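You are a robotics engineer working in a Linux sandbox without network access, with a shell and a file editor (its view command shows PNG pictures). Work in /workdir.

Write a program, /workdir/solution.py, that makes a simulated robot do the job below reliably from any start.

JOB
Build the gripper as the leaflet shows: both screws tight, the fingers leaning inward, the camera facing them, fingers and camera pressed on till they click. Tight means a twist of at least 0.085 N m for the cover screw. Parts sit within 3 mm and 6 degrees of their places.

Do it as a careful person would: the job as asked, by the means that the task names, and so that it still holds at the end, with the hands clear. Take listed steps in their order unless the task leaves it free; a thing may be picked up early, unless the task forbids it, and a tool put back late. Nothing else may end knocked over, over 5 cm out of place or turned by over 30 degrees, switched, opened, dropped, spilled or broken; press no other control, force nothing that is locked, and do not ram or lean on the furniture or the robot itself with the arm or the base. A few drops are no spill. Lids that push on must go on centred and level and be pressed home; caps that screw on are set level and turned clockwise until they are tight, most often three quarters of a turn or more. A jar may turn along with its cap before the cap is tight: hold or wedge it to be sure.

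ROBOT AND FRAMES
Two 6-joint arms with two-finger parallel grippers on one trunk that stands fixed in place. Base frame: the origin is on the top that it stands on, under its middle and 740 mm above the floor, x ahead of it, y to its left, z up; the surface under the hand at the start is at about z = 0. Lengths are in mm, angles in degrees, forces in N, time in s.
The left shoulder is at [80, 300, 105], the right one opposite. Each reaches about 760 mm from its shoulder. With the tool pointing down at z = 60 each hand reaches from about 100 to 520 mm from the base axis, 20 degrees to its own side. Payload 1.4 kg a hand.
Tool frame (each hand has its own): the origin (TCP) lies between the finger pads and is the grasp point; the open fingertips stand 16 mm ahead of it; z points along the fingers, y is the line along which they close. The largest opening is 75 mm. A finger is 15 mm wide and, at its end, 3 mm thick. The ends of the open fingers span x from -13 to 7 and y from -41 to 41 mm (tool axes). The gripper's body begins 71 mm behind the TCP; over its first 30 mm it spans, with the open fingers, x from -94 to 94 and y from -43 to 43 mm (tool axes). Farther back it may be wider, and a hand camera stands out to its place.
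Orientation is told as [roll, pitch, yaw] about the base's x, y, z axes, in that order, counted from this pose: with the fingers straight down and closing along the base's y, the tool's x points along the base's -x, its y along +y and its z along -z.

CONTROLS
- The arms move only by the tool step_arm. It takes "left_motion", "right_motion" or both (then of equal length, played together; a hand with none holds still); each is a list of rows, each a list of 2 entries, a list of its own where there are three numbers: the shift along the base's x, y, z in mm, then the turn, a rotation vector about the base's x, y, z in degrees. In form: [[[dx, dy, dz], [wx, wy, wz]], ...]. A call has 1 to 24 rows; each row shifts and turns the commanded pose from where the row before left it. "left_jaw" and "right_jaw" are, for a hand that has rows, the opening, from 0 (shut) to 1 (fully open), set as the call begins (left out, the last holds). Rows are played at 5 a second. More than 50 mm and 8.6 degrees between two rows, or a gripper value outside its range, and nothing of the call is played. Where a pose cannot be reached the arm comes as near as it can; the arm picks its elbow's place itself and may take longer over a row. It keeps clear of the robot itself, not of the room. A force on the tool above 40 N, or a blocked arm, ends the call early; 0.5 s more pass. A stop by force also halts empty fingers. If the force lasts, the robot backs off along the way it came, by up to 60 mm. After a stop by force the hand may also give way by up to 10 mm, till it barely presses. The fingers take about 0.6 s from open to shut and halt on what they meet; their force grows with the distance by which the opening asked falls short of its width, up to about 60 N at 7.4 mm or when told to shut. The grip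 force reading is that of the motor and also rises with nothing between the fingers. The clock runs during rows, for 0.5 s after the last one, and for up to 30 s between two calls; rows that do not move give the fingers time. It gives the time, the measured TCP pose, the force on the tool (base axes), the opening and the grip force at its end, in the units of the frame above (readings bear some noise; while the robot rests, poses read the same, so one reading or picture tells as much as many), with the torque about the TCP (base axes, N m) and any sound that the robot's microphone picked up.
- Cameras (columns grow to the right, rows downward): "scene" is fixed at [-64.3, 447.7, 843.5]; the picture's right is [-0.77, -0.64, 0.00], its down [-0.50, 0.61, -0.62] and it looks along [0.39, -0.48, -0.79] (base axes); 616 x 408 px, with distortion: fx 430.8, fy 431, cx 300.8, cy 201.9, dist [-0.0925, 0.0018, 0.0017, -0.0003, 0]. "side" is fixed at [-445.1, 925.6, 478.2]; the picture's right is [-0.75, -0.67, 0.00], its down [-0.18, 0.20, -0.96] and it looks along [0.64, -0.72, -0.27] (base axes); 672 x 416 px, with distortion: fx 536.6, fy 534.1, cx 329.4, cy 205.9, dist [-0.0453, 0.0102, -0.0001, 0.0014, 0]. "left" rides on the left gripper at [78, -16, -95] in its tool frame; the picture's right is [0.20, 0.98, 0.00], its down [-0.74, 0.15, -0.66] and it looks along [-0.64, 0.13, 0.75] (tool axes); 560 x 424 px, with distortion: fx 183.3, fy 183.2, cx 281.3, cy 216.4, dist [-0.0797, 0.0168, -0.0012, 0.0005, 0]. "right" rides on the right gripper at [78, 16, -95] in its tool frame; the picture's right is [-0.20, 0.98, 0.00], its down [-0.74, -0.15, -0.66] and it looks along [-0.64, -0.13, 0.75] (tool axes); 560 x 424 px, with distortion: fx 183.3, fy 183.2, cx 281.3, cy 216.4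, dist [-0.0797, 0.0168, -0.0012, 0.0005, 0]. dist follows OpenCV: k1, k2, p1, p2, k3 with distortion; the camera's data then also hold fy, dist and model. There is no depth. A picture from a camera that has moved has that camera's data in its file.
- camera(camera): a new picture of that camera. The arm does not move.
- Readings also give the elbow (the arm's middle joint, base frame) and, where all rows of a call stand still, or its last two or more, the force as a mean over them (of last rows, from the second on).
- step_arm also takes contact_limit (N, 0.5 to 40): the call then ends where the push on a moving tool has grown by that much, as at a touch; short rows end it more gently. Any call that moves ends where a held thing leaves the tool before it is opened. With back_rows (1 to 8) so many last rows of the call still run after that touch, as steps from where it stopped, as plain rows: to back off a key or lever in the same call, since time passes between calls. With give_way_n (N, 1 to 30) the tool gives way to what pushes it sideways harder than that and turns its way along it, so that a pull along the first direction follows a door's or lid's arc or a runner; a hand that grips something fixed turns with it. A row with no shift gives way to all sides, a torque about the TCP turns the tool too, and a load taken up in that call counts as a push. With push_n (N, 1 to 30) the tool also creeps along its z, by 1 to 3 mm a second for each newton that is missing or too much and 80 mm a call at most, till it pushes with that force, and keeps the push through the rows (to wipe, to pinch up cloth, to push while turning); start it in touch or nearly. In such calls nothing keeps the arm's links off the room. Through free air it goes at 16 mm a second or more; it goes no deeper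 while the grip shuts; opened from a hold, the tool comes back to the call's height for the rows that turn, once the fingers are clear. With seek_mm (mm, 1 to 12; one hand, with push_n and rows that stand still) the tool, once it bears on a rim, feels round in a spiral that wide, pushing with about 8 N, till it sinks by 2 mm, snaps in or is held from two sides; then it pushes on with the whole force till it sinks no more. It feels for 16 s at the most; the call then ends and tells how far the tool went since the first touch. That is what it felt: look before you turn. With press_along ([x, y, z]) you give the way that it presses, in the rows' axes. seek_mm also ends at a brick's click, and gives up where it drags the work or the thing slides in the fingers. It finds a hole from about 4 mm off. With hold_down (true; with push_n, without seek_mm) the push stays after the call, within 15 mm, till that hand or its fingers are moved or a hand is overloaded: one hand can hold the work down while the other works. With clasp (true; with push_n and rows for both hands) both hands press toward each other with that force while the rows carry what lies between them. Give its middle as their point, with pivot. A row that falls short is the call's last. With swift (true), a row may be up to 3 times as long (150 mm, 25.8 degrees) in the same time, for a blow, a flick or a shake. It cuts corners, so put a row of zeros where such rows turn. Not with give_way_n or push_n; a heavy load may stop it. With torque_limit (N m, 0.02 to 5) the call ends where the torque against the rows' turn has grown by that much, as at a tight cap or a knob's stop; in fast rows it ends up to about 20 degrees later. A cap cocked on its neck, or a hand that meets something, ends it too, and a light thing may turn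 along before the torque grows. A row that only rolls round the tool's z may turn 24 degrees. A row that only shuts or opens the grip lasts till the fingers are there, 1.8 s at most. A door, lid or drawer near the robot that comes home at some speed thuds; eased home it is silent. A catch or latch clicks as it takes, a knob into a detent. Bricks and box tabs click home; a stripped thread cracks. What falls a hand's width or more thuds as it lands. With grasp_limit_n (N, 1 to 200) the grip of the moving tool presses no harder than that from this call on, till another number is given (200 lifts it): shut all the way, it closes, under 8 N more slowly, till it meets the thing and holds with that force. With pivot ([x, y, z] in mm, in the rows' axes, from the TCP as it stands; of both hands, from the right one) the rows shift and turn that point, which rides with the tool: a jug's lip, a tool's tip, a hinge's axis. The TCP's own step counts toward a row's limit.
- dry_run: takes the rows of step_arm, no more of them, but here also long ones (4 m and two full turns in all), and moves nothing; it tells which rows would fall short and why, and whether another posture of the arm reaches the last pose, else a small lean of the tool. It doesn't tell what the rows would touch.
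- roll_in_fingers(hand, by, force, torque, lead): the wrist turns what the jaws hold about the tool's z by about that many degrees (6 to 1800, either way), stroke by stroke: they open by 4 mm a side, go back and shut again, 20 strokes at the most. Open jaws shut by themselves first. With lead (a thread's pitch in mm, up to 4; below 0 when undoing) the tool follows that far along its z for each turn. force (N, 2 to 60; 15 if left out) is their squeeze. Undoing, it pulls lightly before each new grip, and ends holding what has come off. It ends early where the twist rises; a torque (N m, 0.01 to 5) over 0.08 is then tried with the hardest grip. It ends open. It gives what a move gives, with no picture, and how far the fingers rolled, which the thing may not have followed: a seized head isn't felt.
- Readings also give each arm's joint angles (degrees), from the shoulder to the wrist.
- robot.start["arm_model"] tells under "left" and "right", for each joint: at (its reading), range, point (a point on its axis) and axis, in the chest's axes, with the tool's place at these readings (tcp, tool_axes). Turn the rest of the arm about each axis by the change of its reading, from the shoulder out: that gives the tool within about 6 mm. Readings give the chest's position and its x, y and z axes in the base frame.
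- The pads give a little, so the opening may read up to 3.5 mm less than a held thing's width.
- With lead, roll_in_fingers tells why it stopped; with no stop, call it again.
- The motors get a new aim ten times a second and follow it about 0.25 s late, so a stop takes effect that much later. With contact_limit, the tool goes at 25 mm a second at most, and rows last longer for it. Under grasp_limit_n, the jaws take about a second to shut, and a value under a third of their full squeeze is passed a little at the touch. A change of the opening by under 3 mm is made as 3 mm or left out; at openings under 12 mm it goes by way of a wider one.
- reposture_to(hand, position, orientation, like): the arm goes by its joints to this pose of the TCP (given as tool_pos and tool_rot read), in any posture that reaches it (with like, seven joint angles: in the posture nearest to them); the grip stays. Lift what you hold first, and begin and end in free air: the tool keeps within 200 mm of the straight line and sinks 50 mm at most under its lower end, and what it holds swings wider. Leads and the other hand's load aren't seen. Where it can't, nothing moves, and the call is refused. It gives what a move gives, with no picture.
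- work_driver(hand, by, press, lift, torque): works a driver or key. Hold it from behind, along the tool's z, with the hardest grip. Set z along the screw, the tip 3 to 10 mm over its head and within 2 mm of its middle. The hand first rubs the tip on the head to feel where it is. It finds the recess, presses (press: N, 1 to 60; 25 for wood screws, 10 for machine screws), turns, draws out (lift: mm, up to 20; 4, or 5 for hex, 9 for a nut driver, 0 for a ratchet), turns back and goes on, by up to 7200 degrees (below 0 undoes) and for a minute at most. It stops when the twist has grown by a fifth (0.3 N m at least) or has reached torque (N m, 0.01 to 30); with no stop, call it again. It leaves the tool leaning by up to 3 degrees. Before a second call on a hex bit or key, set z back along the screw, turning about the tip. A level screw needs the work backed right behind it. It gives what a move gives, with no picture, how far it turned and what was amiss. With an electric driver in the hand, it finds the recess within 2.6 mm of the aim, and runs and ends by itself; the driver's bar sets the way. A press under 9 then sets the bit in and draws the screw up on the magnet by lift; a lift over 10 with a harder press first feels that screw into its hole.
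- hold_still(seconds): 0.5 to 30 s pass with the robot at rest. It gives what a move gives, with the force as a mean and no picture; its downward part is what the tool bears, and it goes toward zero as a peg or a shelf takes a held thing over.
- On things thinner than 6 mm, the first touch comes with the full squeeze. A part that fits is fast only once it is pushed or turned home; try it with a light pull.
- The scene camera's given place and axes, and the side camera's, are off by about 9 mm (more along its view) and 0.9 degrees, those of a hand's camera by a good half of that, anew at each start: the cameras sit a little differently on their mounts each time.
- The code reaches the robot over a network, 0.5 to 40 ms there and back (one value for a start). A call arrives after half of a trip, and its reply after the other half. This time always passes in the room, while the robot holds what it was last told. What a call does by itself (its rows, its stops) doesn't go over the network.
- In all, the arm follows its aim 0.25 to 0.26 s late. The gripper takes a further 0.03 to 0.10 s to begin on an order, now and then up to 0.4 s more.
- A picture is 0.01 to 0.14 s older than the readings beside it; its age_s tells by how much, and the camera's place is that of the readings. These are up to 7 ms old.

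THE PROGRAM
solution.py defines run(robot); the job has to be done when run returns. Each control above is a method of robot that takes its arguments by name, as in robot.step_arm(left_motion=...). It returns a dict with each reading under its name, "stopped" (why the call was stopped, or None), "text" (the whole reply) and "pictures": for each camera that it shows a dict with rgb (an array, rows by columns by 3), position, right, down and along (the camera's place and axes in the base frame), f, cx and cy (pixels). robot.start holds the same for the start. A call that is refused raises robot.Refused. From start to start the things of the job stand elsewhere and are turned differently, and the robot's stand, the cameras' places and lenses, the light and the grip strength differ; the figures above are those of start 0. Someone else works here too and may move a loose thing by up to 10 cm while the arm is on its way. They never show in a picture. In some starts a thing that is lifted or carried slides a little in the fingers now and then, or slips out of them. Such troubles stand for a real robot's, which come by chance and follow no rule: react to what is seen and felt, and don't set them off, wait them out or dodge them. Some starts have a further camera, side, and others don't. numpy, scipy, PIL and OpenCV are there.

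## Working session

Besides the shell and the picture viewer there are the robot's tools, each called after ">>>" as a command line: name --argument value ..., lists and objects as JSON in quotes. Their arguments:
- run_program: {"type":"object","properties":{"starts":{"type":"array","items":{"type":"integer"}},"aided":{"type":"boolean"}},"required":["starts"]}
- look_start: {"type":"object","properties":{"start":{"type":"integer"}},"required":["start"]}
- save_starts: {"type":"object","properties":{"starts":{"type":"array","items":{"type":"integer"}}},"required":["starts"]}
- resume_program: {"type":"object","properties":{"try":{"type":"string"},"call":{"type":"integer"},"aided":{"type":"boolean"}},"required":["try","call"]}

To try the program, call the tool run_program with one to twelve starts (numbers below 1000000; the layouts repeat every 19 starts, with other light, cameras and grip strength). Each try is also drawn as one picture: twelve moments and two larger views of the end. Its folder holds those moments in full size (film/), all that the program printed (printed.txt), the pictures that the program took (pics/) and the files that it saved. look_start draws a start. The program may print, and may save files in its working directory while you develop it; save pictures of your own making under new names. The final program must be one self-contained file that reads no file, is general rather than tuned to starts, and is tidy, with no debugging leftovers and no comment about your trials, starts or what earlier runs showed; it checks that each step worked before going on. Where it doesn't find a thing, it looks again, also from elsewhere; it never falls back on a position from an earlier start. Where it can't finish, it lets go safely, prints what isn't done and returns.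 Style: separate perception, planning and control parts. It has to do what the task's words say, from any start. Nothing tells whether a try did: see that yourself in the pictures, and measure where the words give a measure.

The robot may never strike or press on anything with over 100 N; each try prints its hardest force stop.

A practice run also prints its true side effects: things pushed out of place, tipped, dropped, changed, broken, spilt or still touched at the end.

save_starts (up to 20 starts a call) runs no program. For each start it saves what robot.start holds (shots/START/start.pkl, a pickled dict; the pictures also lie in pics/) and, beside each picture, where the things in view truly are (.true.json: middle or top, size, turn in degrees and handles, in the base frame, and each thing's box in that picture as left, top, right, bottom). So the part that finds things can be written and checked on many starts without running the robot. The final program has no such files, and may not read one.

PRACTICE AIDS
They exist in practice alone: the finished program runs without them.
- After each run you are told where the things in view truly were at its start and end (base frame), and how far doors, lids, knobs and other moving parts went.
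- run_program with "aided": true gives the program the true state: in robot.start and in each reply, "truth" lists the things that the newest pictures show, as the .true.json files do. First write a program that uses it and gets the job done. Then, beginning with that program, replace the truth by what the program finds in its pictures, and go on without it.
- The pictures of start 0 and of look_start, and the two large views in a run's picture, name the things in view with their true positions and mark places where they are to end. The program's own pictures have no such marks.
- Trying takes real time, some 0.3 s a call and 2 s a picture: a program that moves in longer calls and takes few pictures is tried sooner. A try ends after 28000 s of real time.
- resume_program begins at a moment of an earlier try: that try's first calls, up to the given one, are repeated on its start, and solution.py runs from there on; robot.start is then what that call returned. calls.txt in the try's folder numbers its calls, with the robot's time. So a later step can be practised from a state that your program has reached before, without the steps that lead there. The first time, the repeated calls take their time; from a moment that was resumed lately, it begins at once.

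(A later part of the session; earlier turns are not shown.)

>>> run_program --starts '[217,218,219,220,221,222,223,224,225]'

```text
start 217: the program ran to its end; ended at 2395 s after 1119 calls; force stops 1, the hardest at 40 N; side effects: none; picture: runs/053_start217/film.png
truly, at the start (base frame, mm): gripper motor middle [288.0, -33.0, 19.0], turned -169.0 degrees; drive pinion middle [433.0, 457.0, 5.0], turned -150.0 degrees; toothed slide middle [215.0, 313.0, 14.0], turned 117.0 degrees; toothed slide middle [322.0, 326.0, 14.0], turned -57.0 degrees; slotted cover middle [483.0, 301.0, 8.0], turned -46.0 degrees; fingertip middle [457.0, 158.0, 12.0], turned 180.0 degrees; fingertip middle [524.0, 160.0, 12.0], turned 143.0 degrees; camera post middle [484.0, -90.0, 47.0], turned -76.0 degrees; cover screw middle [465.0, 126.0, 9.0], turned 98.0 degrees; cover screw middle [428.0, -15.0, 9.0], turned 124.0 degrees; gripper finger middle [358.0, -6.0, 30.0], turned 135.0 degrees; gripper finger middle [491.0, 89.0, 30.0], turned 171.0 degrees; wrist camera middle [169.0, -240.0, 17.0], turned -51.0 degrees; t-handle hex key middle [496.0, -136.0, 57.0], turned -76.0 degrees; tool holder middle [481.0, -75.0, 13.0], turned -76.0 degrees; filament spool middle [665.0, -350.0, 31.0], turned -71.0 degrees
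truly, at the end (base frame, mm): gripper motor middle [380.0, 120.0, 43.0], turned -90.0 degrees; drive pinion middle [380.0, 121.0, 57.0], turned 90.0 degrees; toothed slide middle [388.0, 134.0, 66.0], turned 90.0 degrees; toothed slide middle [372.0, 108.0, 66.0], turned -90.0 degrees; slotted cover middle [380.0, 120.0, 71.0], turned 90.0 degrees; fingertip middle [380.0, 138.0, 125.0], turned 90.0 degrees; fingertip middle [380.0, 104.0, 125.0], turned 90.0 degrees; camera post middle [433.0, 120.0, 75.0], turned -90.0 degrees; cover screw middle [412.0, 120.0, 64.0], turned -48.0 degrees; cover screw middle [348.0, 120.0, 64.0], turned -148.0 degrees; gripper finger middle [380.0, 150.0, 98.0], turned 90.0 degrees; gripper finger middle [380.0, 92.0, 98.0], turned -90.0 degrees; wrist camera middle [429.0, 120.0, 124.0], turned -90.0 degrees; t-handle hex key middle [496.0, -136.0, 57.0], turned -76.0 degrees; tool holder middle [481.0, -75.0, 13.0], turned -76.0 degrees; filament spool middle [665.0, -350.0, 31.0], turned -71.0 degrees
Done: fit the motor.
Done: fit the pinion.
Done: fit the first slide.
Done: fit the second slide.
Done: fit the cover.
Done: fit the first screw.
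Done: tighten the first screw.
Trying to fit the second screw: it is not where it was.
Done: fit the second screw.
Done: tighten the second screw.
Done: fit the first finger.
Done: fit the second finger.
Trying to fit the first fingertip: the left arm fell short: stopped in row 1 (left hand): the force on the tool passed its limit at 40 N (the readings are from after the stop); the commanded pose is now the measured one.
Done: fit the first fingertip.
Trying to fit the second fingertip: the left arm fell short: stopped in row 6 (left hand): the held thing left the tool; the commanded pose is now the measured one.
The fingertip has slipped out of the fingers.
Trying to fit the second fingertip: the left arm fell short: stopped in row 17 (left hand): the held thing left the tool; the commanded pose is now the measured one.
The fingertip has slipped out of the fingers.
Trying to fit the second fingertip: the left arm fell short: stopped in row 8 (left hand): the held thing left the tool; the commanded pose is now the measured one.
The fingertip has slipped out of the fingers.
Done: fit the second fingertip.
Done: fit the camera post.
Done: fit the camera.
Done: centre the slides.
The gripper is built.

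start 218: the program ran to its end; ended at 1516 s after 763 calls; force stops 0; side effects: none; picture: runs/053_start218/film.png
truly, at the start (base frame, mm): gripper motor middle [214.0, -104.0, 19.0], turned 26.0 degrees; drive pinion middle [418.0, 155.0, 5.0], turned -102.0 degrees; toothed slide middle [125.0, 222.0, 14.0], turned -1.0 degrees; toothed slide middle [347.0, 236.0, 14.0], turned 64.0 degrees; slotted cover middle [505.0, 27.0, 8.0], turned -94.0 degrees; fingertip middle [349.0, -97.0, 12.0], turned -123.0 degrees; fingertip middle [383.0, -270.0, 12.0], turned -11.0 degrees; camera post middle [452.0, -229.0, 47.0], turned -91.0 degrees; cover screw middle [546.0, 144.0, 9.0], turned 122.0 degrees; cover screw middle [531.0, -107.0, 9.0], turned -20.0 degrees; gripper finger middle [256.0, -216.0, 30.0], turned 42.0 degrees; gripper finger middle [411.0, -80.0, 30.0], turned -104.0 degrees; wrist camera middle [266.0, 98.0, 17.0], turned 24.0 degrees; t-handle hex key middle [451.0, -276.0, 57.0], turned -91.0 degrees; tool holder middle [453.0, -214.0, 13.0], turned -91.0 degrees; parts bin middle [655.0, 370.0, 63.0], turned -90.0 degrees
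truly, at the end (base frame, mm): gripper motor middle [380.0, 20.0, 43.0], turned -90.0 degrees; drive pinion middle [380.0, 20.0, 57.0], turned -94.0 degrees; toothed slide middle [388.0, 32.0, 66.0], turned 89.0 degrees; toothed slide middle [372.0, 7.0, 66.0], turned -90.0 degrees; slotted cover middle [380.0, 20.0, 71.0], turned -90.0 degrees; fingertip middle [380.0, 3.0, 125.0], turned -90.0 degrees; fingertip middle [380.0, 37.0, 125.0], turned 89.0 degrees; camera post middle [433.0, 20.0, 75.0], turned -91.0 degrees; cover screw middle [412.0, 20.0, 64.0], turned -24.0 degrees; cover screw middle [348.0, 20.0, 64.0], turned -163.0 degrees; gripper finger middle [380.0, 48.0, 98.0], turned 89.0 degrees; gripper finger middle [380.0, -9.0, 98.0], turned -90.0 degrees; wrist camera middle [429.0, 20.0, 124.0], turned -91.0 degrees; t-handle hex key middle [451.0, -276.0, 57.0], turned -91.0 degrees; tool holder middle [453.0, -214.0, 13.0], turned -91.0 degrees; parts bin middle [655.0, 370.0, 63.0], turned -90.0 degrees
Done: fit the motor.
Done: fit the pinion.
Done: fit the first slide.
Done: fit the second slide.
Done: fit the cover.
Done: fit the first screw.
Done: tighten the first screw.
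Done: fit the second screw.
Done: tighten the second screw.
Done: fit the first finger.
Done: fit the second finger.
Done: fit the first fingertip.
Done: fit the second fingertip.
Done: fit the camera post.
Done: fit the camera.
Done: centre the slides.
The gripper is built.

start 219: the program ran to its end; ended at 1450 s after 744 calls; force stops 0; side effects: none; picture: runs/053_start219/film.png
truly, at the start (base frame, mm): gripper motor middle [495.0, -40.0, 19.0], turned -91.0 degrees; drive pinion middle [310.0, 279.0, 5.0], turned 120.0 degrees; toothed slide middle [276.0, 156.0, 14.0], turned 151.0 degrees; toothed slide middle [242.0, -42.0, 14.0], turned -7.0 degrees; slotted cover middle [398.0, 154.0, 8.0], turned -92.0 degrees; fingertip middle [267.0, 101.0, 12.0], turned 58.0 degrees; fingertip middle [340.0, -353.0, 12.0], turned -116.0 degrees; camera post middle [435.0, -329.0, 47.0], turned -84.0 degrees; cover screw middle [354.0, -271.0, 9.0], turned -82.0 degrees; cover screw middle [206.0, -114.0, 9.0], turned 172.0 degrees; gripper finger middle [260.0, -290.0, 30.0], turned -91.0 degrees; gripper finger middle [457.0, 16.0, 30.0], turned 137.0 degrees; wrist camera middle [454.0, -137.0, 17.0], turned 67.0 degrees; t-handle hex key middle [441.0, -376.0, 57.0], turned -84.0 degrees; tool holder middle [434.0, -314.0, 13.0], turned -84.0 degrees; parts bin middle [605.0, 320.0, 63.0], turned -90.0 degrees
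truly, at the end (base frame, mm): gripper motor middle [330.0, -30.0, 43.0], turned -91.0 degrees; drive pinion middle [330.0, -30.0, 57.0], turned -1.0 degrees; toothed slide middle [322.0, -44.0, 66.0], turned -90.0 degrees; toothed slide middle [338.0, -18.0, 66.0], turned 90.0 degrees; slotted cover middle [330.0, -30.0, 71.0], turned -90.0 degrees; fingertip middle [330.0, -48.0, 125.0], turned -90.0 degrees; fingertip middle [331.0, -13.0, 125.0], turned -90.0 degrees; camera post middle [383.0, -30.0, 75.0], turned -90.0 degrees; cover screw middle [362.0, -30.0, 64.0], turned 135.0 degrees; cover screw middle [298.0, -30.0, 64.0], turned 32.0 degrees; gripper finger middle [330.0, -60.0, 98.0], turned -90.0 degrees; gripper finger middle [330.0, -2.0, 98.0], turned 90.0 degrees; wrist camera middle [379.0, -30.0, 124.0], turned -91.0 degrees; t-handle hex key middle [441.0, -376.0, 57.0], turned -84.0 degrees; tool holder middle [434.0, -314.0, 13.0], turned -84.0 degrees; parts bin middle [605.0, 320.0, 63.0], turned -90.0 degrees
Done: fit the motor.
Done: fit the pinion.
Done: fit the first slide.
Done: fit the second slide.
Done: fit the cover.
Done: fit the first screw.
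Done: tighten the first screw.
Done: fit the second screw.
Done: tighten the second screw.
Done: fit the first finger.
Done: fit the second finger.
Done: fit the first fingertip.
Done: fit the second fingertip.
Done: fit the camera post.
Done: fit the camera.
Done: centre the slides.
The gripper is built.

start 220: the simulator could not run this start; take another

start 221: the program ran to its end; ended at 1566 s after 782 calls; force stops 0; side effects: none; picture: runs/053_start221/film.png
truly, at the start (base frame, mm): gripper motor middle [378.0, -10.0, 19.0], turned 89.0 degrees; drive pinion middle [364.0, 330.0, 5.0], turned -142.0 degrees; toothed slide middle [395.0, 425.0, 14.0], turned -76.0 degrees; toothed slide middle [489.0, 354.0, 14.0], turned 177.0 degrees; slotted cover middle [280.0, 207.0, 8.0], turned 33.0 degrees; fingertip middle [260.0, -165.0, 12.0], turned -112.0 degrees; fingertip middle [500.0, -178.0, 12.0], turned -168.0 degrees; camera post middle [514.0, -49.0, 47.0], turned -80.0 degrees; cover screw middle [235.0, -22.0, 9.0], turned -128.0 degrees; cover screw middle [253.0, -67.0, 9.0], turned -9.0 degrees; gripper finger middle [432.0, 233.0, 30.0], turned -44.0 degrees; gripper finger middle [407.0, -240.0, 30.0], turned 180.0 degrees; wrist camera middle [390.0, -126.0, 17.0], turned -130.0 degrees; t-handle hex key middle [522.0, -95.0, 57.0], turned -80.0 degrees; filament spool middle [665.0, -350.0, 31.0], turned -71.0 degrees; tool holder middle [512.0, -34.0, 13.0], turned -80.0 degrees
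truly, at the end (base frame, mm): drive pinion middle [380.0, 120.0, 57.0], turned 87.0 degrees; toothed slide middle [372.0, 108.0, 66.0], turned -90.0 degrees; toothed slide middle [388.0, 133.0, 66.0], turned 89.0 degrees; slotted cover middle [380.0, 120.0, 71.0], turned -90.0 degrees; fingertip middle [380.0, 104.0, 125.0], turned -90.0 degrees; fingertip middle [380.0, 137.0, 125.0], turned -91.0 degrees; camera post middle [433.0, 120.0, 75.0], turned -90.0 degrees; cover screw middle [412.0, 120.0, 64.0], turned 87.0 degrees; cover screw middle [348.0, 120.0, 64.0], turned -147.0 degrees; gripper finger middle [380.0, 92.0, 98.0], turned -90.0 degrees; gripper finger middle [380.0, 149.0, 98.0], turned 89.0 degrees; wrist camera middle [429.0, 120.0, 124.0], turned -89.0 degrees; t-handle hex key middle [525.0, -95.0, 57.0], turned -80.0 degrees; filament spool middle [665.0, -350.0, 31.0], turned -71.0 degrees; parts bin middle [655.0, 470.0, 63.0], turned -90.0 degrees; tool holder middle [514.0, -34.0, 13.0], turned -80.0 degrees
Done: fit the motor.
Done: fit the pinion.
Done: fit the first slide.
Done: fit the second slide.
Done: fit the cover.
Done: fit the first screw.
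Done: tighten the first screw.
Done: fit the second screw.
Done: tighten the second screw.
Done: fit the first finger.
Done: fit the second finger.
Done: fit the first fingertip.
Done: fit the second fingertip.
Done: fit the camera post.
Done: fit the camera.
Done: centre the slides.
The gripper is built.

start 222: the program did not end by itself; ended at 414 s after 154 calls; force stops 0; side effects: none; picture: runs/053_start222/film.png
truly, at the start (base frame, mm): gripper motor middle [478.0, 376.0, 19.0], turned 22.0 degrees; drive pinion middle [147.0, 215.0, 5.0], turned -37.0 degrees; toothed slide middle [391.0, 194.0, 14.0], turned 121.0 degrees; toothed slide middle [293.0, 205.0, 14.0], turned -126.0 degrees; slotted cover middle [271.0, 382.0, 8.0], turned 34.0 degrees; fingertip middle [234.0, -237.0, 12.0], turned 169.0 degrees; fingertip middle [292.0, 128.0, 12.0], turned 19.0 degrees; camera post middle [411.0, -125.0, 47.0], turned -78.0 degrees; cover screw middle [319.0, -32.0, 9.0], turned -166.0 degrees; gripper finger middle [272.0, 6.0, 30.0], turned -21.0 degrees; gripper finger middle [348.0, -364.0, 30.0], turned -44.0 degrees; wrist camera middle [229.0, -176.0, 17.0], turned 163.0 degrees; t-handle hex key middle [420.0, -171.0, 57.0], turned -78.0 degrees; tool holder middle [408.0, -111.0, 13.0], turned -78.0 degrees; parts bin middle [655.0, 420.0, 63.0], turned -90.0 degrees; filament spool middle [665.0, -400.0, 31.0], turned -71.0 degrees
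truly, at the end (base frame, mm): gripper motor middle [380.0, 70.0, 43.0], turned -90.0 degrees; drive pinion middle [102.0, 244.0, 5.0], turned -41.0 degrees; toothed slide middle [391.0, 194.0, 14.0], turned 121.0 degrees; toothed slide middle [293.0, 205.0, 14.0], turned -126.0 degrees; slotted cover middle [271.0, 382.0, 8.0], turned 34.0 degrees; fingertip middle [234.0, -237.0, 12.0], turned 169.0 degrees; fingertip middle [292.0, 128.0, 12.0], turned 19.0 degrees; camera post middle [411.0, -125.0, 47.0], turned -78.0 degrees; cover screw middle [535.0, -196.0, 9.0], turned -88.0 degrees; cover screw middle [319.0, -32.0, 9.0], turned -166.0 degrees; gripper finger middle [272.0, 6.0, 30.0], turned -21.0 degrees; gripper finger middle [348.0, -364.0, 30.0], turned -44.0 degrees; wrist camera middle [229.0, -176.0, 17.0], turned 163.0 degrees; t-handle hex key middle [420.0, -171.0, 57.0], turned -78.0 degrees; tool holder middle [408.0, -111.0, 13.0], turned -78.0 degrees; leaflet middle [623.0, 50.0, 133.0], turned -99.0 degrees
Done: fit the motor.

start 223: the program ran to its end; ended at 1609 s after 819 calls; force stops 0; side effects: none; picture: runs/053_start223/film.png
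truly, at the start (base frame, mm): gripper motor middle [288.0, -99.0, 19.0], turned 96.0 degrees; drive pinion middle [286.0, 100.0, 5.0], turned 38.0 degrees; toothed slide middle [199.0, 300.0, 14.0], turned 28.0 degrees; toothed slide middle [396.0, -131.0, 14.0], turned -179.0 degrees; slotted cover middle [367.0, 210.0, 8.0], turned -30.0 degrees; fingertip middle [316.0, -375.0, 12.0], turned -82.0 degrees; fingertip middle [264.0, -8.0, 12.0], turned -5.0 degrees; camera post middle [513.0, -170.0, 47.0], turned -84.0 degrees; cover screw middle [310.0, 191.0, 9.0], turned 122.0 degrees; cover screw middle [246.0, -225.0, 9.0], turned -9.0 degrees; gripper finger middle [225.0, 140.0, 30.0], turned -126.0 degrees; gripper finger middle [397.0, -224.0, 30.0], turned 110.0 degrees; wrist camera middle [270.0, -293.0, 17.0], turned 140.0 degrees; t-handle hex key middle [518.0, -216.0, 57.0], turned -84.0 degrees; tool holder middle [512.0, -155.0, 13.0], turned -84.0 degrees; parts bin middle [655.0, 370.0, 63.0], turned -90.0 degrees
truly, at the end (base frame, mm): gripper motor middle [380.0, 20.0, 43.0], turned 90.0 degrees; drive pinion middle [380.0, 20.0, 57.0], turned 2.0 degrees; toothed slide middle [388.0, 33.0, 66.0], turned 90.0 degrees; slotted cover middle [380.0, 20.0, 71.0], turned -90.0 degrees; fingertip middle [379.0, 4.0, 125.0], turned 90.0 degrees; fingertip middle [380.0, 37.0, 125.0], turned 90.0 degrees; camera post middle [433.0, 20.0, 75.0], turned -89.0 degrees; cover screw middle [412.0, 20.0, 64.0], turned -4.0 degrees; cover screw middle [348.0, 20.0, 64.0], turned -142.0 degrees; gripper finger middle [380.0, 49.0, 98.0], turned 90.0 degrees; gripper finger middle [380.0, -9.0, 98.0], turned -90.0 degrees; wrist camera middle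 [429.0, 20.0, 124.0], turned -89.0 degrees; t-handle hex key middle [518.0, -216.0, 57.0], turned -84.0 degrees; tool holder middle [512.0, -155.0, 13.0], turned -84.0 degrees; parts bin middle [655.0, 370.0, 63.0], turned -90.0 degrees; filament spool middle [665.0, -450.0, 31.0], turned -71.0 degrees
Done: fit the motor.
Done: fit the pinion.
Done: fit the first slide.
Done: fit the second slide.
Done: fit the cover.
Done: fit the first screw.
Done: tighten the first screw.
Done: fit the second screw.
Done: tighten the second screw.
Done: fit the first finger.
Done: fit the second finger.
Done: fit the first fingertip.
Done: fit the second fingertip.
Done: fit the camera post.
Done: fit the camera.
Done: centre the slides.
The gripper is built.

start 224: the program did not end by itself; ended at 122 s after 49 calls; force stops 0; side effects: none; picture: runs/053_start224/film.png
truly, at the start (base frame, mm): gripper motor middle [508.0, -63.0, 19.0], turned -71.0 degrees; drive pinion middle [274.0, -34.0, 5.0], turned 135.0 degrees; toothed slide middle [366.0, 175.0, 14.0], turned 162.0 degrees; toothed slide middle [280.0, 203.0, 14.0], turned 37.0 degrees; slotted cover middle [330.0, 309.0, 8.0], turned 20.0 degrees; fingertip middle [430.0, 252.0, 12.0], turned -133.0 degrees; fingertip middle [310.0, 124.0, 12.0], turned 117.0 degrees; camera post middle [482.0, -230.0, 47.0], turned -89.0 degrees; cover screw middle [447.0, 148.0, 17.0], turned 62.0 degrees; cover screw middle [551.0, -198.0, 9.0], turned -118.0 degrees; gripper finger middle [272.0, 41.0, 30.0], turned 75.0 degrees; gripper finger middle [361.0, -39.0, 30.0], turned 44.0 degrees; wrist camera middle [360.0, -152.0, 17.0], turned -59.0 degrees; t-handle hex key middle [482.0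, -277.0, 57.0], turned -89.0 degrees; tool holder middle [482.0, -215.0, 13.0], turned -89.0 degrees; filament spool middle [665.0, -400.0, 31.0], turned -71.0 degrees
truly, at the end (base frame, mm): gripper motor middle [508.0, -63.0, 19.0], turned -71.0 degrees; drive pinion middle [274.0, -34.0, 5.0], turned 135.0 degrees; toothed slide middle [366.0, 175.0, 14.0], turned 162.0 degrees; toothed slide middle [280.0, 203.0, 14.0], turned 37.0 degrees; slotted cover middle [330.0, 309.0, 8.0], turned 20.0 degrees; fingertip middle [430.0, 252.0, 12.0], turned -133.0 degrees; fingertip middle [310.0, 124.0, 12.0], turned 117.0 degrees; camera post middle [482.0, -230.0, 47.0], turned -89.0 degrees; cover screw middle [447.0, 148.0, 17.0], turned 62.0 degrees; cover screw middle [551.0, -198.0, 9.0], turned -118.0 degrees; gripper finger middle [272.0, 41.0, 30.0], turned 75.0 degrees; gripper finger middle [361.0, -39.0, 30.0], turned 44.0 degrees; wrist camera middle [360.0, -152.0, 17.0], turned -59.0 degrees; t-handle hex key middle [482.0, -277.0, 57.0], turned -89.0 degrees; tool holder middle [482.0, -215.0, 13.0], turned -89.0 degrees; leaflet middle [669.0, 70.0, 133.0], turned -90.0 degrees

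start 225: the program ran to its end; ended at 1609 s after 816 calls; force stops 0; side effects: none; picture: runs/053_start225/film.png
truly, at the start (base frame, mm): gripper motor middle [262.0, -124.0, 19.0], turned 96.0 degrees; drive pinion middle [168.0, 127.0, 5.0], turned 101.0 degrees; toothed slide middle [287.0, 114.0, 14.0], turned 110.0 degrees; toothed slide middle [317.0, 223.0, 14.0], turned -38.0 degrees; slotted cover middle [490.0, 97.0, 8.0], turned 83.0 degrees; fingertip middle [507.0, 4.0, 12.0], turned -36.0 degrees; fingertip middle [275.0, 42.0, 12.0], turned -22.0 degrees; camera post middle [460.0, -240.0, 47.0], turned -79.0 degrees; cover screw middle [239.0, -230.0, 9.0], turned 71.0 degrees; cover screw middle [254.0, -204.0, 9.0], turned -145.0 degrees; gripper finger middle [378.0, 137.0, 30.0], turned 171.0 degrees; gripper finger middle [460.0, -441.0, 30.0], turned 150.0 degrees; wrist camera middle [506.0, -93.0, 17.0], turned 33.0 degrees; t-handle hex key middle [469.0, -286.0, 57.0], turned -79.0 degrees; tool holder middle [457.0, -225.0, 13.0], turned -79.0 degrees; parts bin middle [655.0, 320.0, 63.0], turned -90.0 degrees
truly, at the end (base frame, mm): gripper motor middle [380.0, -30.0, 43.0], turned 90.0 degrees; drive pinion middle [380.0, -29.0, 57.0], turned 0.0 degrees; toothed slide middle [388.0, -16.0, 66.0], turned 90.0 degrees; toothed slide middle [372.0, -42.0, 66.0], turned -91.0 degrees; slotted cover middle [380.0, -30.0, 71.0], turned 90.0 degrees; fingertip middle [380.0, -12.0, 125.0], turned -90.0 degrees; fingertip middle [380.0, -46.0, 125.0], turned 89.0 degrees; camera post middle [433.0, -30.0, 75.0], turned -90.0 degrees; cover screw middle [412.0, -30.0, 64.0], turned -57.0 degrees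; cover screw middle [348.0, -30.0, 64.0], turned 94.0 degrees; gripper finger middle [380.0, 0.0, 98.0], turned 90.0 degrees; gripper finger middle [380.0, -58.0, 98.0], turned -91.0 degrees; wrist camera middle [429.0, -30.0, 124.0], turned -91.0 degrees; t-handle hex key middle [469.0, -286.0, 57.0], turned -79.0 degrees; tool holder middle [457.0, -225.0, 13.0], turned -79.0 degrees; parts bin middle [655.0, 320.0, 63.0], turned -90.0 degrees
Done: fit the motor.
Done: fit the pinion.
Done: fit the first slide.
Done: fit the second slide.
Done: fit the cover.
Done: fit the first screw.
Done: tighten the first screw.
Done: fit the second screw.
Done: tighten the second screw.
Done: fit the first finger.
Done: fit the second finger.
Done: fit the first fingertip.
Done: fit the second fingertip.
Done: fit the camera post.
Done: fit the camera.
Done: centre the slides.
The gripper is built.
```

```bash
cd /workdir; for s in 220 222 224; do echo "== $s"; ls -la --time-style=full-iso runs/053_start$s 2>/dev/null; cat runs/053_start$s/printed.txt; tail -4 runs/053_start$s/calls.txt; ls -la --time-style=full-iso runs/053_start$s/pics | tail -4; done; free -m; nproc; cat /sys/fs/cgroup/memory.max /sys/fs/cgroup/memory.events /sys/fs/cgroup/memory.peak 2>/dev/null; dmesg 2>/dev/null | tail -5; df -h /workdir /tmp | cat
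```

```text
== 220
total 152
drwxr-xr-x   4 agent agent   4096 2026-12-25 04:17:10.259256515 +0000 .
drwxr-xr-x 112 agent agent   4096 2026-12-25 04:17:37.991257684 +0000 ..
drwxr-xr-x   2 agent agent   4096 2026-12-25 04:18:52.483260826 +0000 .link
drwxr-xr-x   2 agent agent   4096 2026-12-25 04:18:51.028006114 +0000 pics
-rw-r--r--   1 agent agent      0 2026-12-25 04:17:10.232809350 +0000 printed.txt
-rw-r--r--   1 agent agent 135500 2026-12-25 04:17:09.665792684 +0000 solution.py
-rw-r--r-- 1 agent agent    273 1970-01-01 00:00:00.000000000 +0000 058_right.json
-rw-r--r-- 1 agent agent 292303 1970-01-01 00:00:00.000000000 +0000 058_right.png
-rw-r--r-- 1 agent agent    274 1970-01-01 00:00:00.000000000 +0000 060_right.json
-rw-r--r-- 1 agent agent 285701 1970-01-01 00:00:00.000000000 +0000 060_right.png
== 222
total 1732
drwxr-xr-x   4 agent agent    4096 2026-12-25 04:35:29.883302895 +0000 .
drwxr-xr-x 112 agent agent    4096 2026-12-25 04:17:37.991257684 +0000 ..
-rw-r--r--   1 agent agent    2952 1970-01-01 00:00:00.000000000 +0000 calls.txt
drwxr-xr-x   2 agent agent    4096 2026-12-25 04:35:29.787302891 +0000 film
-rw-r--r--   1 agent agent 1608749 1970-01-01 00:00:00.000000000 +0000 film.png
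drwxr-xr-x   2 agent agent    4096 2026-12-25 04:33:37.615298160 +0000 pics
-rw-r--r--   1 agent agent      21 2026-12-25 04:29:31.651287785 +0000 printed.txt
-rw-r--r--   1 agent agent  135500 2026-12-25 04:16:46.893864207 +0000 solution.py
Done: fit the motor.
151 404.5 s step_arm
152 408.9 s step_arm
153 409.7 s camera
154 414.3 s step_arm
-rw-r--r-- 1 agent agent    275 1970-01-01 00:00:00.000000000 +0000 183_left.json
-rw-r--r-- 1 agent agent 381860 1970-01-01 00:00:00.000000000 +0000 183_left.png
-rw-r--r-- 1 agent agent    275 1970-01-01 00:00:00.000000000 +0000 187_right.json
-rw-r--r-- 1 agent agent 358216 1970-01-01 00:00:00.000000000 +0000 187_right.png
== 224
total 1800
drwxr-xr-x   4 agent agent    4096 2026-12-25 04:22:54.771271046 +0000 .
drwxr-xr-x 112 agent agent    4096 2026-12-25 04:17:37.991257684 +0000 ..
-rw-r--r--   1 agent agent     877 1970-01-01 00:00:00.000000000 +0000 calls.txt
drwxr-xr-x   2 agent agent    4096 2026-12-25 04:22:54.355271028 +0000 film
-rw-r--r--   1 agent agent 1679737 1970-01-01 00:00:00.000000000 +0000 film.png
drwxr-xr-x   2 agent agent    4096 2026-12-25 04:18:28.085483384 +0000 pics
-rw-r--r--   1 agent agent       0 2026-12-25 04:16:47.891409100 +0000 printed.txt
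-rw-r--r--   1 agent agent  135500 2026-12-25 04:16:47.325897516 +0000 solution.py
46 86.8 s step_arm
47 86.8 s camera
48 88.4 s step_arm
49 121.5 s step_arm
-rw-r--r-- 1 agent agent    276 1970-01-01 00:00:00.000000000 +0000 058_right.json
-rw-r--r-- 1 agent agent 321532 1970-01-01 00:00:00.000000000 +0000 058_right.png
-rw-r--r-- 1 agent agent    272 1970-01-01 00:00:00.000000000 +0000 060_right.json
-rw-r--r-- 1 agent agent 320664 1970-01-01 00:00:00.000000000 +0000 060_right.png
               total        used        free      shared  buff/cache   available
Mem:            3984         365        3547          13         307        3618
Swap:              0           0           0
2
Filesystem      Size  Used Avail Use% Mounted on
/dev/vda        252G   16G   66G  20% /
/dev/vda        252G   16G   66G  20% /tail: cannot open 'runs/053_start220/calls.txt' for reading: No such file or directory
```

View /workdir/runs/053_start222/film.png

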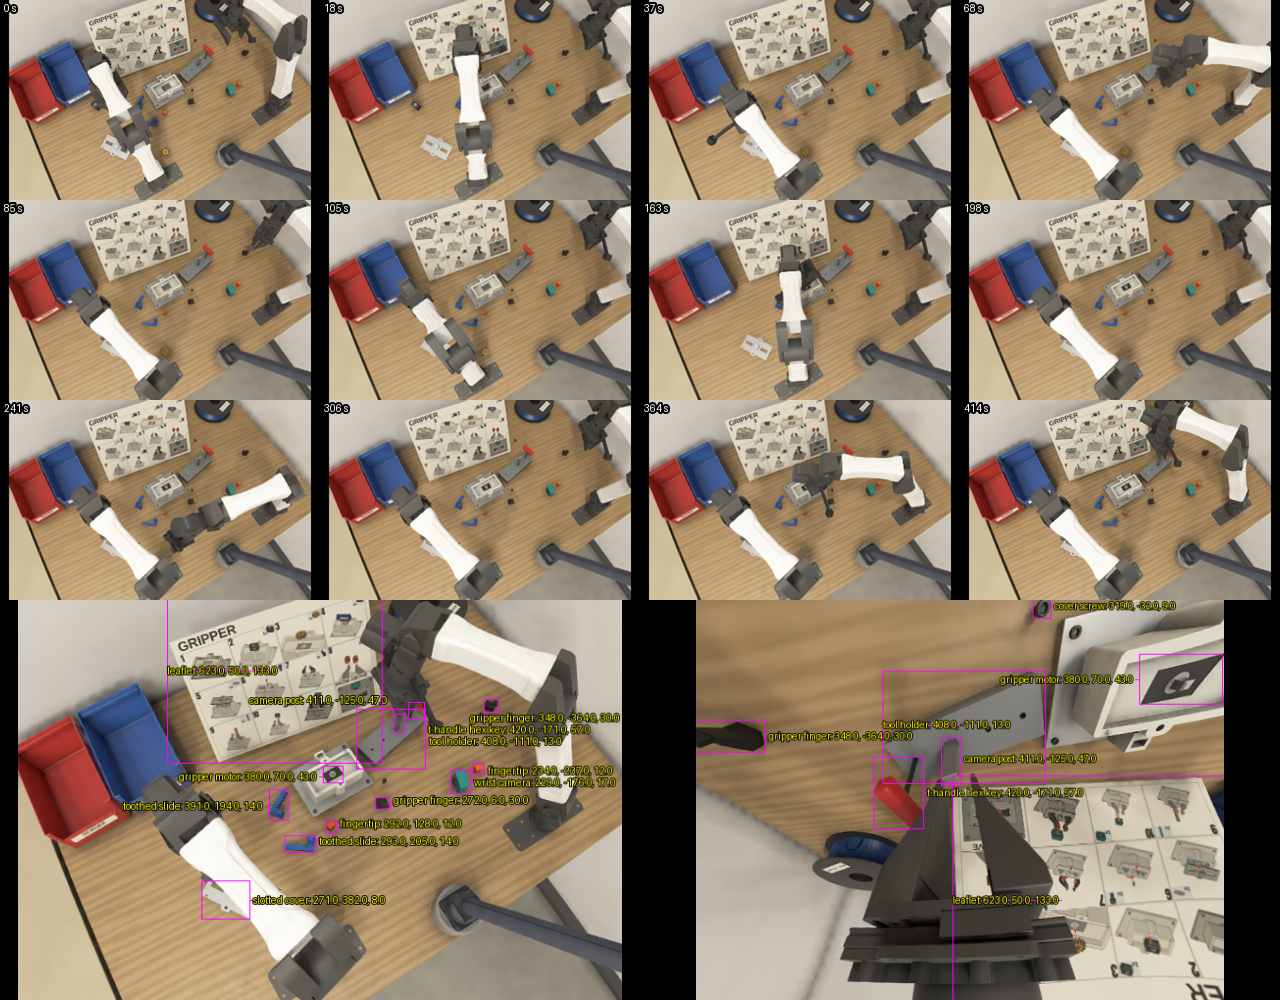

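```bash
cd /workdir; cat src/e_vision.py
```

```text
# ----------------------------------------------------------------------------
# Perception: pictures, and shapes laid over them
# ----------------------------------------------------------------------------

def ramp(value, zero, one):
    return np.clip((value - zero) / (one - zero), 0, 1)


def sample(image, pixels):
    flat = pixels.reshape(-1, 2).astype(np.float32)
    rows = np.pad(flat, ((0, -len(flat) % 1000 or 1000), (0, 0))).reshape(-1, 1000, 2)
    values = cv2.remap(image, rows, None, cv2.INTER_LINEAR, borderMode=cv2.BORDER_REPLICATE)
    return values.reshape((-1,) + image.shape[2:])[:len(flat)].reshape(pixels.shape[:-1] + image.shape[2:])


class Picture:
    """One picture of a hand camera, with the postures and openings that go with it."""

    def __init__(self, data, hand, postures, openings):
        self.hand, self.postures, self.openings = hand, postures, openings
        self.rgb = data["rgb"].astype(np.float32)
        self.size = np.array(self.rgb.shape[1::-1])
        self.focal, self.centre = np.array([data["f"], data["fy"]]), np.array([data["cx"], data["cy"]])
        self.distortion = data["dist"]
        self.eye = None
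        self.view = None
        self._maps = {}

    def project(self, points):
        depth = np.maximum(points[..., 2], 1e-3)
        x, y = np.clip(points[..., 0] / depth, -3, 3), np.clip(points[..., 1] / depth, -3, 3)
        k1, k2, p1, p2, k3 = self.distortion
        r2 = x * x + y * y
        gain = 1 + r2 * (k1 + r2 * (k2 + r2 * k3))
        return self.centre + self.focal * np.stack([x * gain + 2 * p1 * x * y + p2 * (r2 + 2 * x * x),
                                                    y * gain + 2 * p2 * x * y + p1 * (r2 + 2 * y * y)], -1)

    def shows(self, points, border=4):
        pixels = self.project(points)
        return (points[..., 2] > 15) & ((pixels > border) & (pixels < self.size - 1 - border)).all(-1)

    def colour(self, colour):
        """How much each pixel looks like that colour; the hand's own body tells what grey is."""
        if colour not in self._maps:
            smooth = cv2.GaussianBlur(self.rgb, (0, 0), 0.7)
            logs = np.log(smooth + 10)
            height, width = logs.shape[:2]
            body = slice(int(0.91 * height), height - 3), slice(int(0.42 * width), int(0.58 * width))
            red, blue = (c - np.median(c[body]) for c in (logs[..., 0] - logs[..., 1], logs[..., 2] - logs[..., 1]))
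            warmth, tint = 1.96 * red - 3.11 * blue, np.abs(0.85 * red + 0.53 * blue)
            wood = ramp(warmth, 0.45, 0.7) * ramp(warmth, 1.9, 1.6) * ramp(tint, 0.1, 0.06)
            level = smooth[..., 1] / np.median(smooth[..., 1][wood > 0.5] if wood.max() > 0.5 else 140)
            wood *= ramp(level, 0.25, 0.35)
            grey = (1 - wood) * ramp(warmth, 1.2, 0.9) * ramp(warmth, -1.0, -0.6) * ramp(tint, 0.22, 0.14)
            maps = {WOOD: wood, DARK: grey * ramp(level, 0.95, 0.7), PALE: grey * ramp(level, 0.35, 0.55),
                    BLUE: ramp(blue, 0.15, 0.3) * ramp(red, -0.05, -0.15),
                    TEAL: ramp(red, -0.15, -0.35) * ramp(blue + 0.2 * red, 0.15, 0.05),
                    GOLD: ramp(blue, -0.36, -0.5) * ramp(red + 0.3 * blue, 0.25, 0.15),
                    ORANGE: ramp(red, 0.3, 0.45) * ramp(blue, -0.2, -0.32) * ramp(red + 0.3 * blue, 0.15, 0.25),
                    RED: ramp(red, 0.3, 0.5) * ramp(blue, -0.32, -0.2)}
            plain = ramp(np.hypot(red, blue), 0.4, 0.3)
            maps[BLACK] = plain * ramp(level + 0.25 * wood, 0.75, 0.5)
            maps[DARK] = np.maximum(maps[DARK], plain * ramp(level, 0.4, 0.3))
            self._maps.update({name: value.astype(np.float32) for name, value in maps.items()})
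        return self._maps[colour]

    def slopes(self):
        """The squared colour gradients xx, xy and yy."""
        if "slopes" not in self._maps:
            smooth = cv2.GaussianBlur(self.rgb, (0, 0), 0.9)
            gx, gy = cv2.Sobel(smooth, -1, 1, 0) / 8, cv2.Sobel(smooth, -1, 0, 1) / 8
            self._maps["slopes"] = np.dstack([(gx * gx).sum(2), (gx * gy).sum(2), (gy * gy).sum(2)])
        return self._maps["slopes"]

    def own_hand(self):
        """The jaws and the palm, each with its pose as this camera sees it."""
        half = self.openings[self.hand] / 2
        return [(jaw, self.eye @ shift([0, side * half, 0])) for side, jaw in JAWS.items()] + [(PALM, self.eye)]

    def clear(self):
        """Where the hand does not stand in the way."""
        if "clear" not in self._maps:
            covered = np.zeros(self.rgb.shape[:2], np.uint8)
            steps = np.linspace(0, 1, 6)[:, None, None, None]
            for shape, pose in self.own_hand():
                corners = apply(pose, shape.corners)
                rims = corners + steps * (np.roll(corners, -1, axis=1) - corners)
                for rim in self.project(rims).transpose(1, 2, 0, 3).reshape(len(corners), -1, 2):
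                    cv2.fillPoly(covered, [np.clip(rim, -4000, 4000).astype(np.int32)], 1)
            self._maps["clear"] = 1 - cv2.dilate(covered, np.ones((7, 7))).astype(np.float32)
        return self._maps["clear"]

    def silhouettes(self, things, margin):
        """The pixels that things on the table take up."""
        covered = np.zeros(self.rgb.shape[:2], np.uint8)
        for thing in things:
            for low, high in thing.kind.boxes:
                corners = apply(self.view @ thing.pose, list(itertools.product(*zip(low - margin, high + margin))))
                if corners[:, 2].min() > 20:
                    cv2.fillConvexPoly(covered, cv2.convexHull(self.project(corners).astype(np.int32)), 1)
        return covered


class Outline:
    """The edges of a shape that a picture should show, the shape being posed in the camera's axes."""

    def __init__(self, picture, shape, pose, others=(), most=None):
        self.picture, self.shape = picture, shape
        eye = inv(pose)[:3, 3]
        toward = eye - shape.point
        first, second = (toward * shape.first).sum(1) > 0, (toward * shape.second).sum(1) > 0
        k = np.flatnonzero((first != second) | (first & shape.crease))
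        stride = 1 if most is None else len(k) // most + 1
        k = k[::stride]
        k = k[picture.shows(apply(pose, shape.point[k]))]
        k = k[~shape.hides(eye, shape.point[k])]
        self.possible = max(len(k), 1)
        for other, its_pose in others:
            k = k[~other.hides(inv(its_pose)[:3, 3], apply(inv(its_pose) @ pose, shape.point[k]), spare=1.2)]
        self.index, self.rim = k, (first != second)[k]
        self.point, self.paint = shape.point[k], shape.paint[k]
        self.outward = (shape.first + shape.second)[k]
        self.share = stride * shape.length[k] * np.where(shape.soft[k] & ~self.rim, 0.15, 1)
        self.place(pose)

    def place(self, pose):
        self.pose = pose
        self.pixel = self.picture.project(apply(pose, self.point))
        along = self.flow(self.shape.tangent[self.index])
        self.normal = unit(along[:, ::-1] * [-1, 1])
        self.normal *= np.where((self.flow(self.outward) * self.normal).sum(1) < 0, -1, 1)[:, None]
        self.weight = norm(along, axis=1) * self.share

    def flow(self, motion):
        """Pixels moved for a motion of the points, given in the shape's axes."""
        return (self.picture.project(apply(self.pose, self.point + 0.05 * motion)) - self.pixel) / 0.05

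    def gradient(self):
        """How a small motion of the shape moves each edge across itself."""
        by_shift = np.stack([(self.flow(axis) * self.normal).sum(1) for axis in np.eye(3)], 1)
        return np.c_[by_shift, np.radians(np.cross(self.point, by_shift))]

    def bias(self):
        """The covariance of what blur and shading may feign: a small shape's distance and tilt above all."""
        middle = np.average(self.point, 0, self.weight)
        extent = np.average(((self.pixel - np.average(self.pixel, 0, self.weight)) ** 2).sum(1), 0, self.weight) + 10
        ray = middle - inv(self.pose)[:3, 3]
        along = np.outer(ray, ray)
        bias = np.zeros((6, 6))
        bias[:3, :3] = along * (20 / extent) ** 2 + np.eye(3) * (ray @ ray) * (0.15 / self.picture.focal[0]) ** 2
        bias[3:, 3:] = (np.eye(3) - along / (ray @ ray)) * (500 / extent) ** 2 + np.eye(3) * 50 / extent
        return adjoint(shift(middle)) @ bias @ adjoint(shift(middle)).T

    def edge_score(self, moved=0.0):
        xx, xy, yy = np.moveaxis(sample(self.picture.slopes(), self.pixel + moved), -1, 0)
        nx, ny = self.normal.T
        across = np.maximum(xx * nx * nx + 2 * xy * nx * ny + yy * ny * ny, 0)
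        across, lengthwise = np.sqrt(across), np.sqrt(np.maximum(xx + yy - across, 0))
        return ((across - lengthwise) / (across + lengthwise + 8)) @ self.weight / (self.weight.sum() + 5)

    def colour_score(self, moved=0.0, gap=1.5, contrast=1.0):
        """The mean of the right colour just inside the rim, less that just outside."""
        total = np.zeros(np.shape(moved)[:-2])
        for paint in np.unique(self.paint[self.rim]):
            k = self.rim & (self.paint == paint)
            pixels, colour = (self.pixel + moved)[..., k, :], self.picture.colour(paint)
            inside, outside = (sample(colour, pixels + side * gap * self.normal[k]) for side in (-1, 1))
            total = total + (inside - contrast * outside) @ self.weight[k]
        return total / (self.weight[self.rim].sum() + 5)

    def find_edges(self, reach):
        """Distance in pixels to the likeliest edge near each point, and its sharpness."""
        steps = np.arange(-reach - 1, reach + 1.01, 0.5)
        line = self.pixel[:, None] + steps[:, None] * self.normal[:, None]
        beside = 0.7 * (self.normal[:, ::-1] * [1, -1])[:, None]
        profile = sum(cv2.remap(self.picture.rgb, (line + k * beside).astype(np.float32), None, cv2.INTER_CUBIC,
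                                borderMode=cv2.BORDER_REPLICATE) for k in (-1, 0, 1)) / 3
        slope = norm(profile[:, 2:] - profile[:, :-2], axis=2) / np.sqrt(3)
        before, middle, after = slope[:, :-2], slope[:, 1:-1], slope[:, 2:]
        steps = steps[2:-2]
        merit = ((middle >= before) & (middle > after)) * np.sqrt(middle) * np.exp(-(steps / reach) ** 2)
        best = np.arange(len(merit)), merit.argmax(1)
        a, b, c = before[best], middle[best], after[best]
        offset = steps[best[1]] + 0.25 * (a - c) / np.minimum(a - 2 * b + c, -1e-6)
        return np.clip(offset, -reach, reach), (merit[best] > 0) * b * b / (b * b + 36)


@dataclass
class Fit:
    """A shape fitted to a picture: its pose, what the edges tell about it, and how well they agree."""
    pose: np.ndarray
    information: np.ndarray
    pull: np.ndarray
    agreement: float
    score: float
    length: float
    bare: float

    @property
    def merit(self):
        return self.agreement * self.score

    @property
    def quality(self):
        """From 0.95 on, the picture can be taken to show the shape there."""
        return self.agreement + min(self.score, 0.45)


EDGE_WEIGHT = 3.0


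def best_shift(outline, reach):
    """The pose, moved across the view by up to reach pixels, that suits the picture best."""
    pose = outline.pose
    centre = apply(pose, outline.point).mean(0)
    first = unit(np.cross(EY, centre))
    ways = np.array([first, np.cross(unit(centre), first)]) @ pose[:3, :3]
    flows = np.array([outline.flow(way) for way in ways])
    scale = norm(flows, axis=2).mean(1)
    steps = np.linspace(-reach, reach, 2 * int(min(reach, 14)) + 1)
    grid = np.stack(np.meshgrid(steps, steps), -1).reshape(-1, 2)
    moved = np.tensordot(grid / scale, flows, 1)
    score = outline.edge_score(moved) + 0.5 * outline.colour_score(moved) - 0.04 * (grid ** 2).sum(1) / reach ** 2
    return pose @ shift(grid[score.argmax()] / scale @ ways)


def fit_shape(picture, shape, expected, doubt, others=(), start=None):
    """Lays a shape on the edges of a picture; doubt is the covariance of its expected pose."""
    pose = expected if start is None else start
    outline = Outline(picture, shape, pose, others, most=250)
    if outline.weight.sum() < 15:
        return None
    slope = outline.gradient()
    reach = 3 * np.sqrt(np.percentile(((slope @ doubt) * slope).sum(1), 75))
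    if reach > 2:
        pose = best_shift(outline, min(reach, 28))
    stiffness = np.linalg.inv(doubt + 1e-6 * np.eye(6))
    reaches = [5, 4, 3] * int(reach > 6) + [3, 2.5] * int(reach > 2) + [2, 2, 1.5, 1.5]
    for turn, reach in enumerate(reaches):
        if turn % 3 == 0:
            outline = Outline(picture, shape, pose, others)
            if outline.weight.sum() < 15:
                return None
        outline.place(pose)
        offset, sharpness = outline.find_edges(reach)
        slope, step, away = outline.gradient(), np.zeros(6), as_step(inv(expected) @ pose)
        for _ in range(4):
            miss = offset - slope @ step
            weight = EDGE_WEIGHT * outline.weight * sharpness / (1 + (miss / (0.3 * reach)) ** 2) ** 2
            information = (slope * weight[:, None]).T @ slope
            step = np.linalg.solve(information + stiffness, slope.T @ (weight * offset) - stiffness @ away)
        pose = pose @ nudge(step)
    miss = offset - slope @ step
    outline.place(pose)
    length = outline.weight.sum()
    agreement = (outline.weight * ramp(sharpness, 0.05, 0.3) * ramp(np.abs(miss), 0.8, 0.4)).sum() / length
    score = outline.edge_score() + 0.5 * outline.colour_score()
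    trust = np.linalg.inv(np.eye(6) * (1 + weight.sum() / 600) + information @ outline.bias())
    return Fit(pose, trust @ information, trust @ slope.T @ (weight * miss), agreement, score, length,
               len(outline.index) / outline.possible)
```

>>> save_starts --starts '[217,220,222,224,209]'

```text
shots/217: start.pkl, pics/000_scene.true.json, pics/000_right.true.json, pics/000_left.true.json, pics/000_side.true.json
shots/220: start.pkl, pics/000_scene.true.json, pics/000_right.true.json, pics/000_left.true.json, pics/000_side.true.json
shots/222: start.pkl, pics/000_scene.true.json, pics/000_right.true.json, pics/000_left.true.json, pics/000_side.true.json
shots/224: start.pkl, pics/000_scene.true.json, pics/000_right.true.json, pics/000_left.true.json, pics/000_side.true.json
shots/209: start.pkl, pics/000_scene.true.json, pics/000_right.true.json, pics/000_left.true.json, pics/000_side.true.json
```

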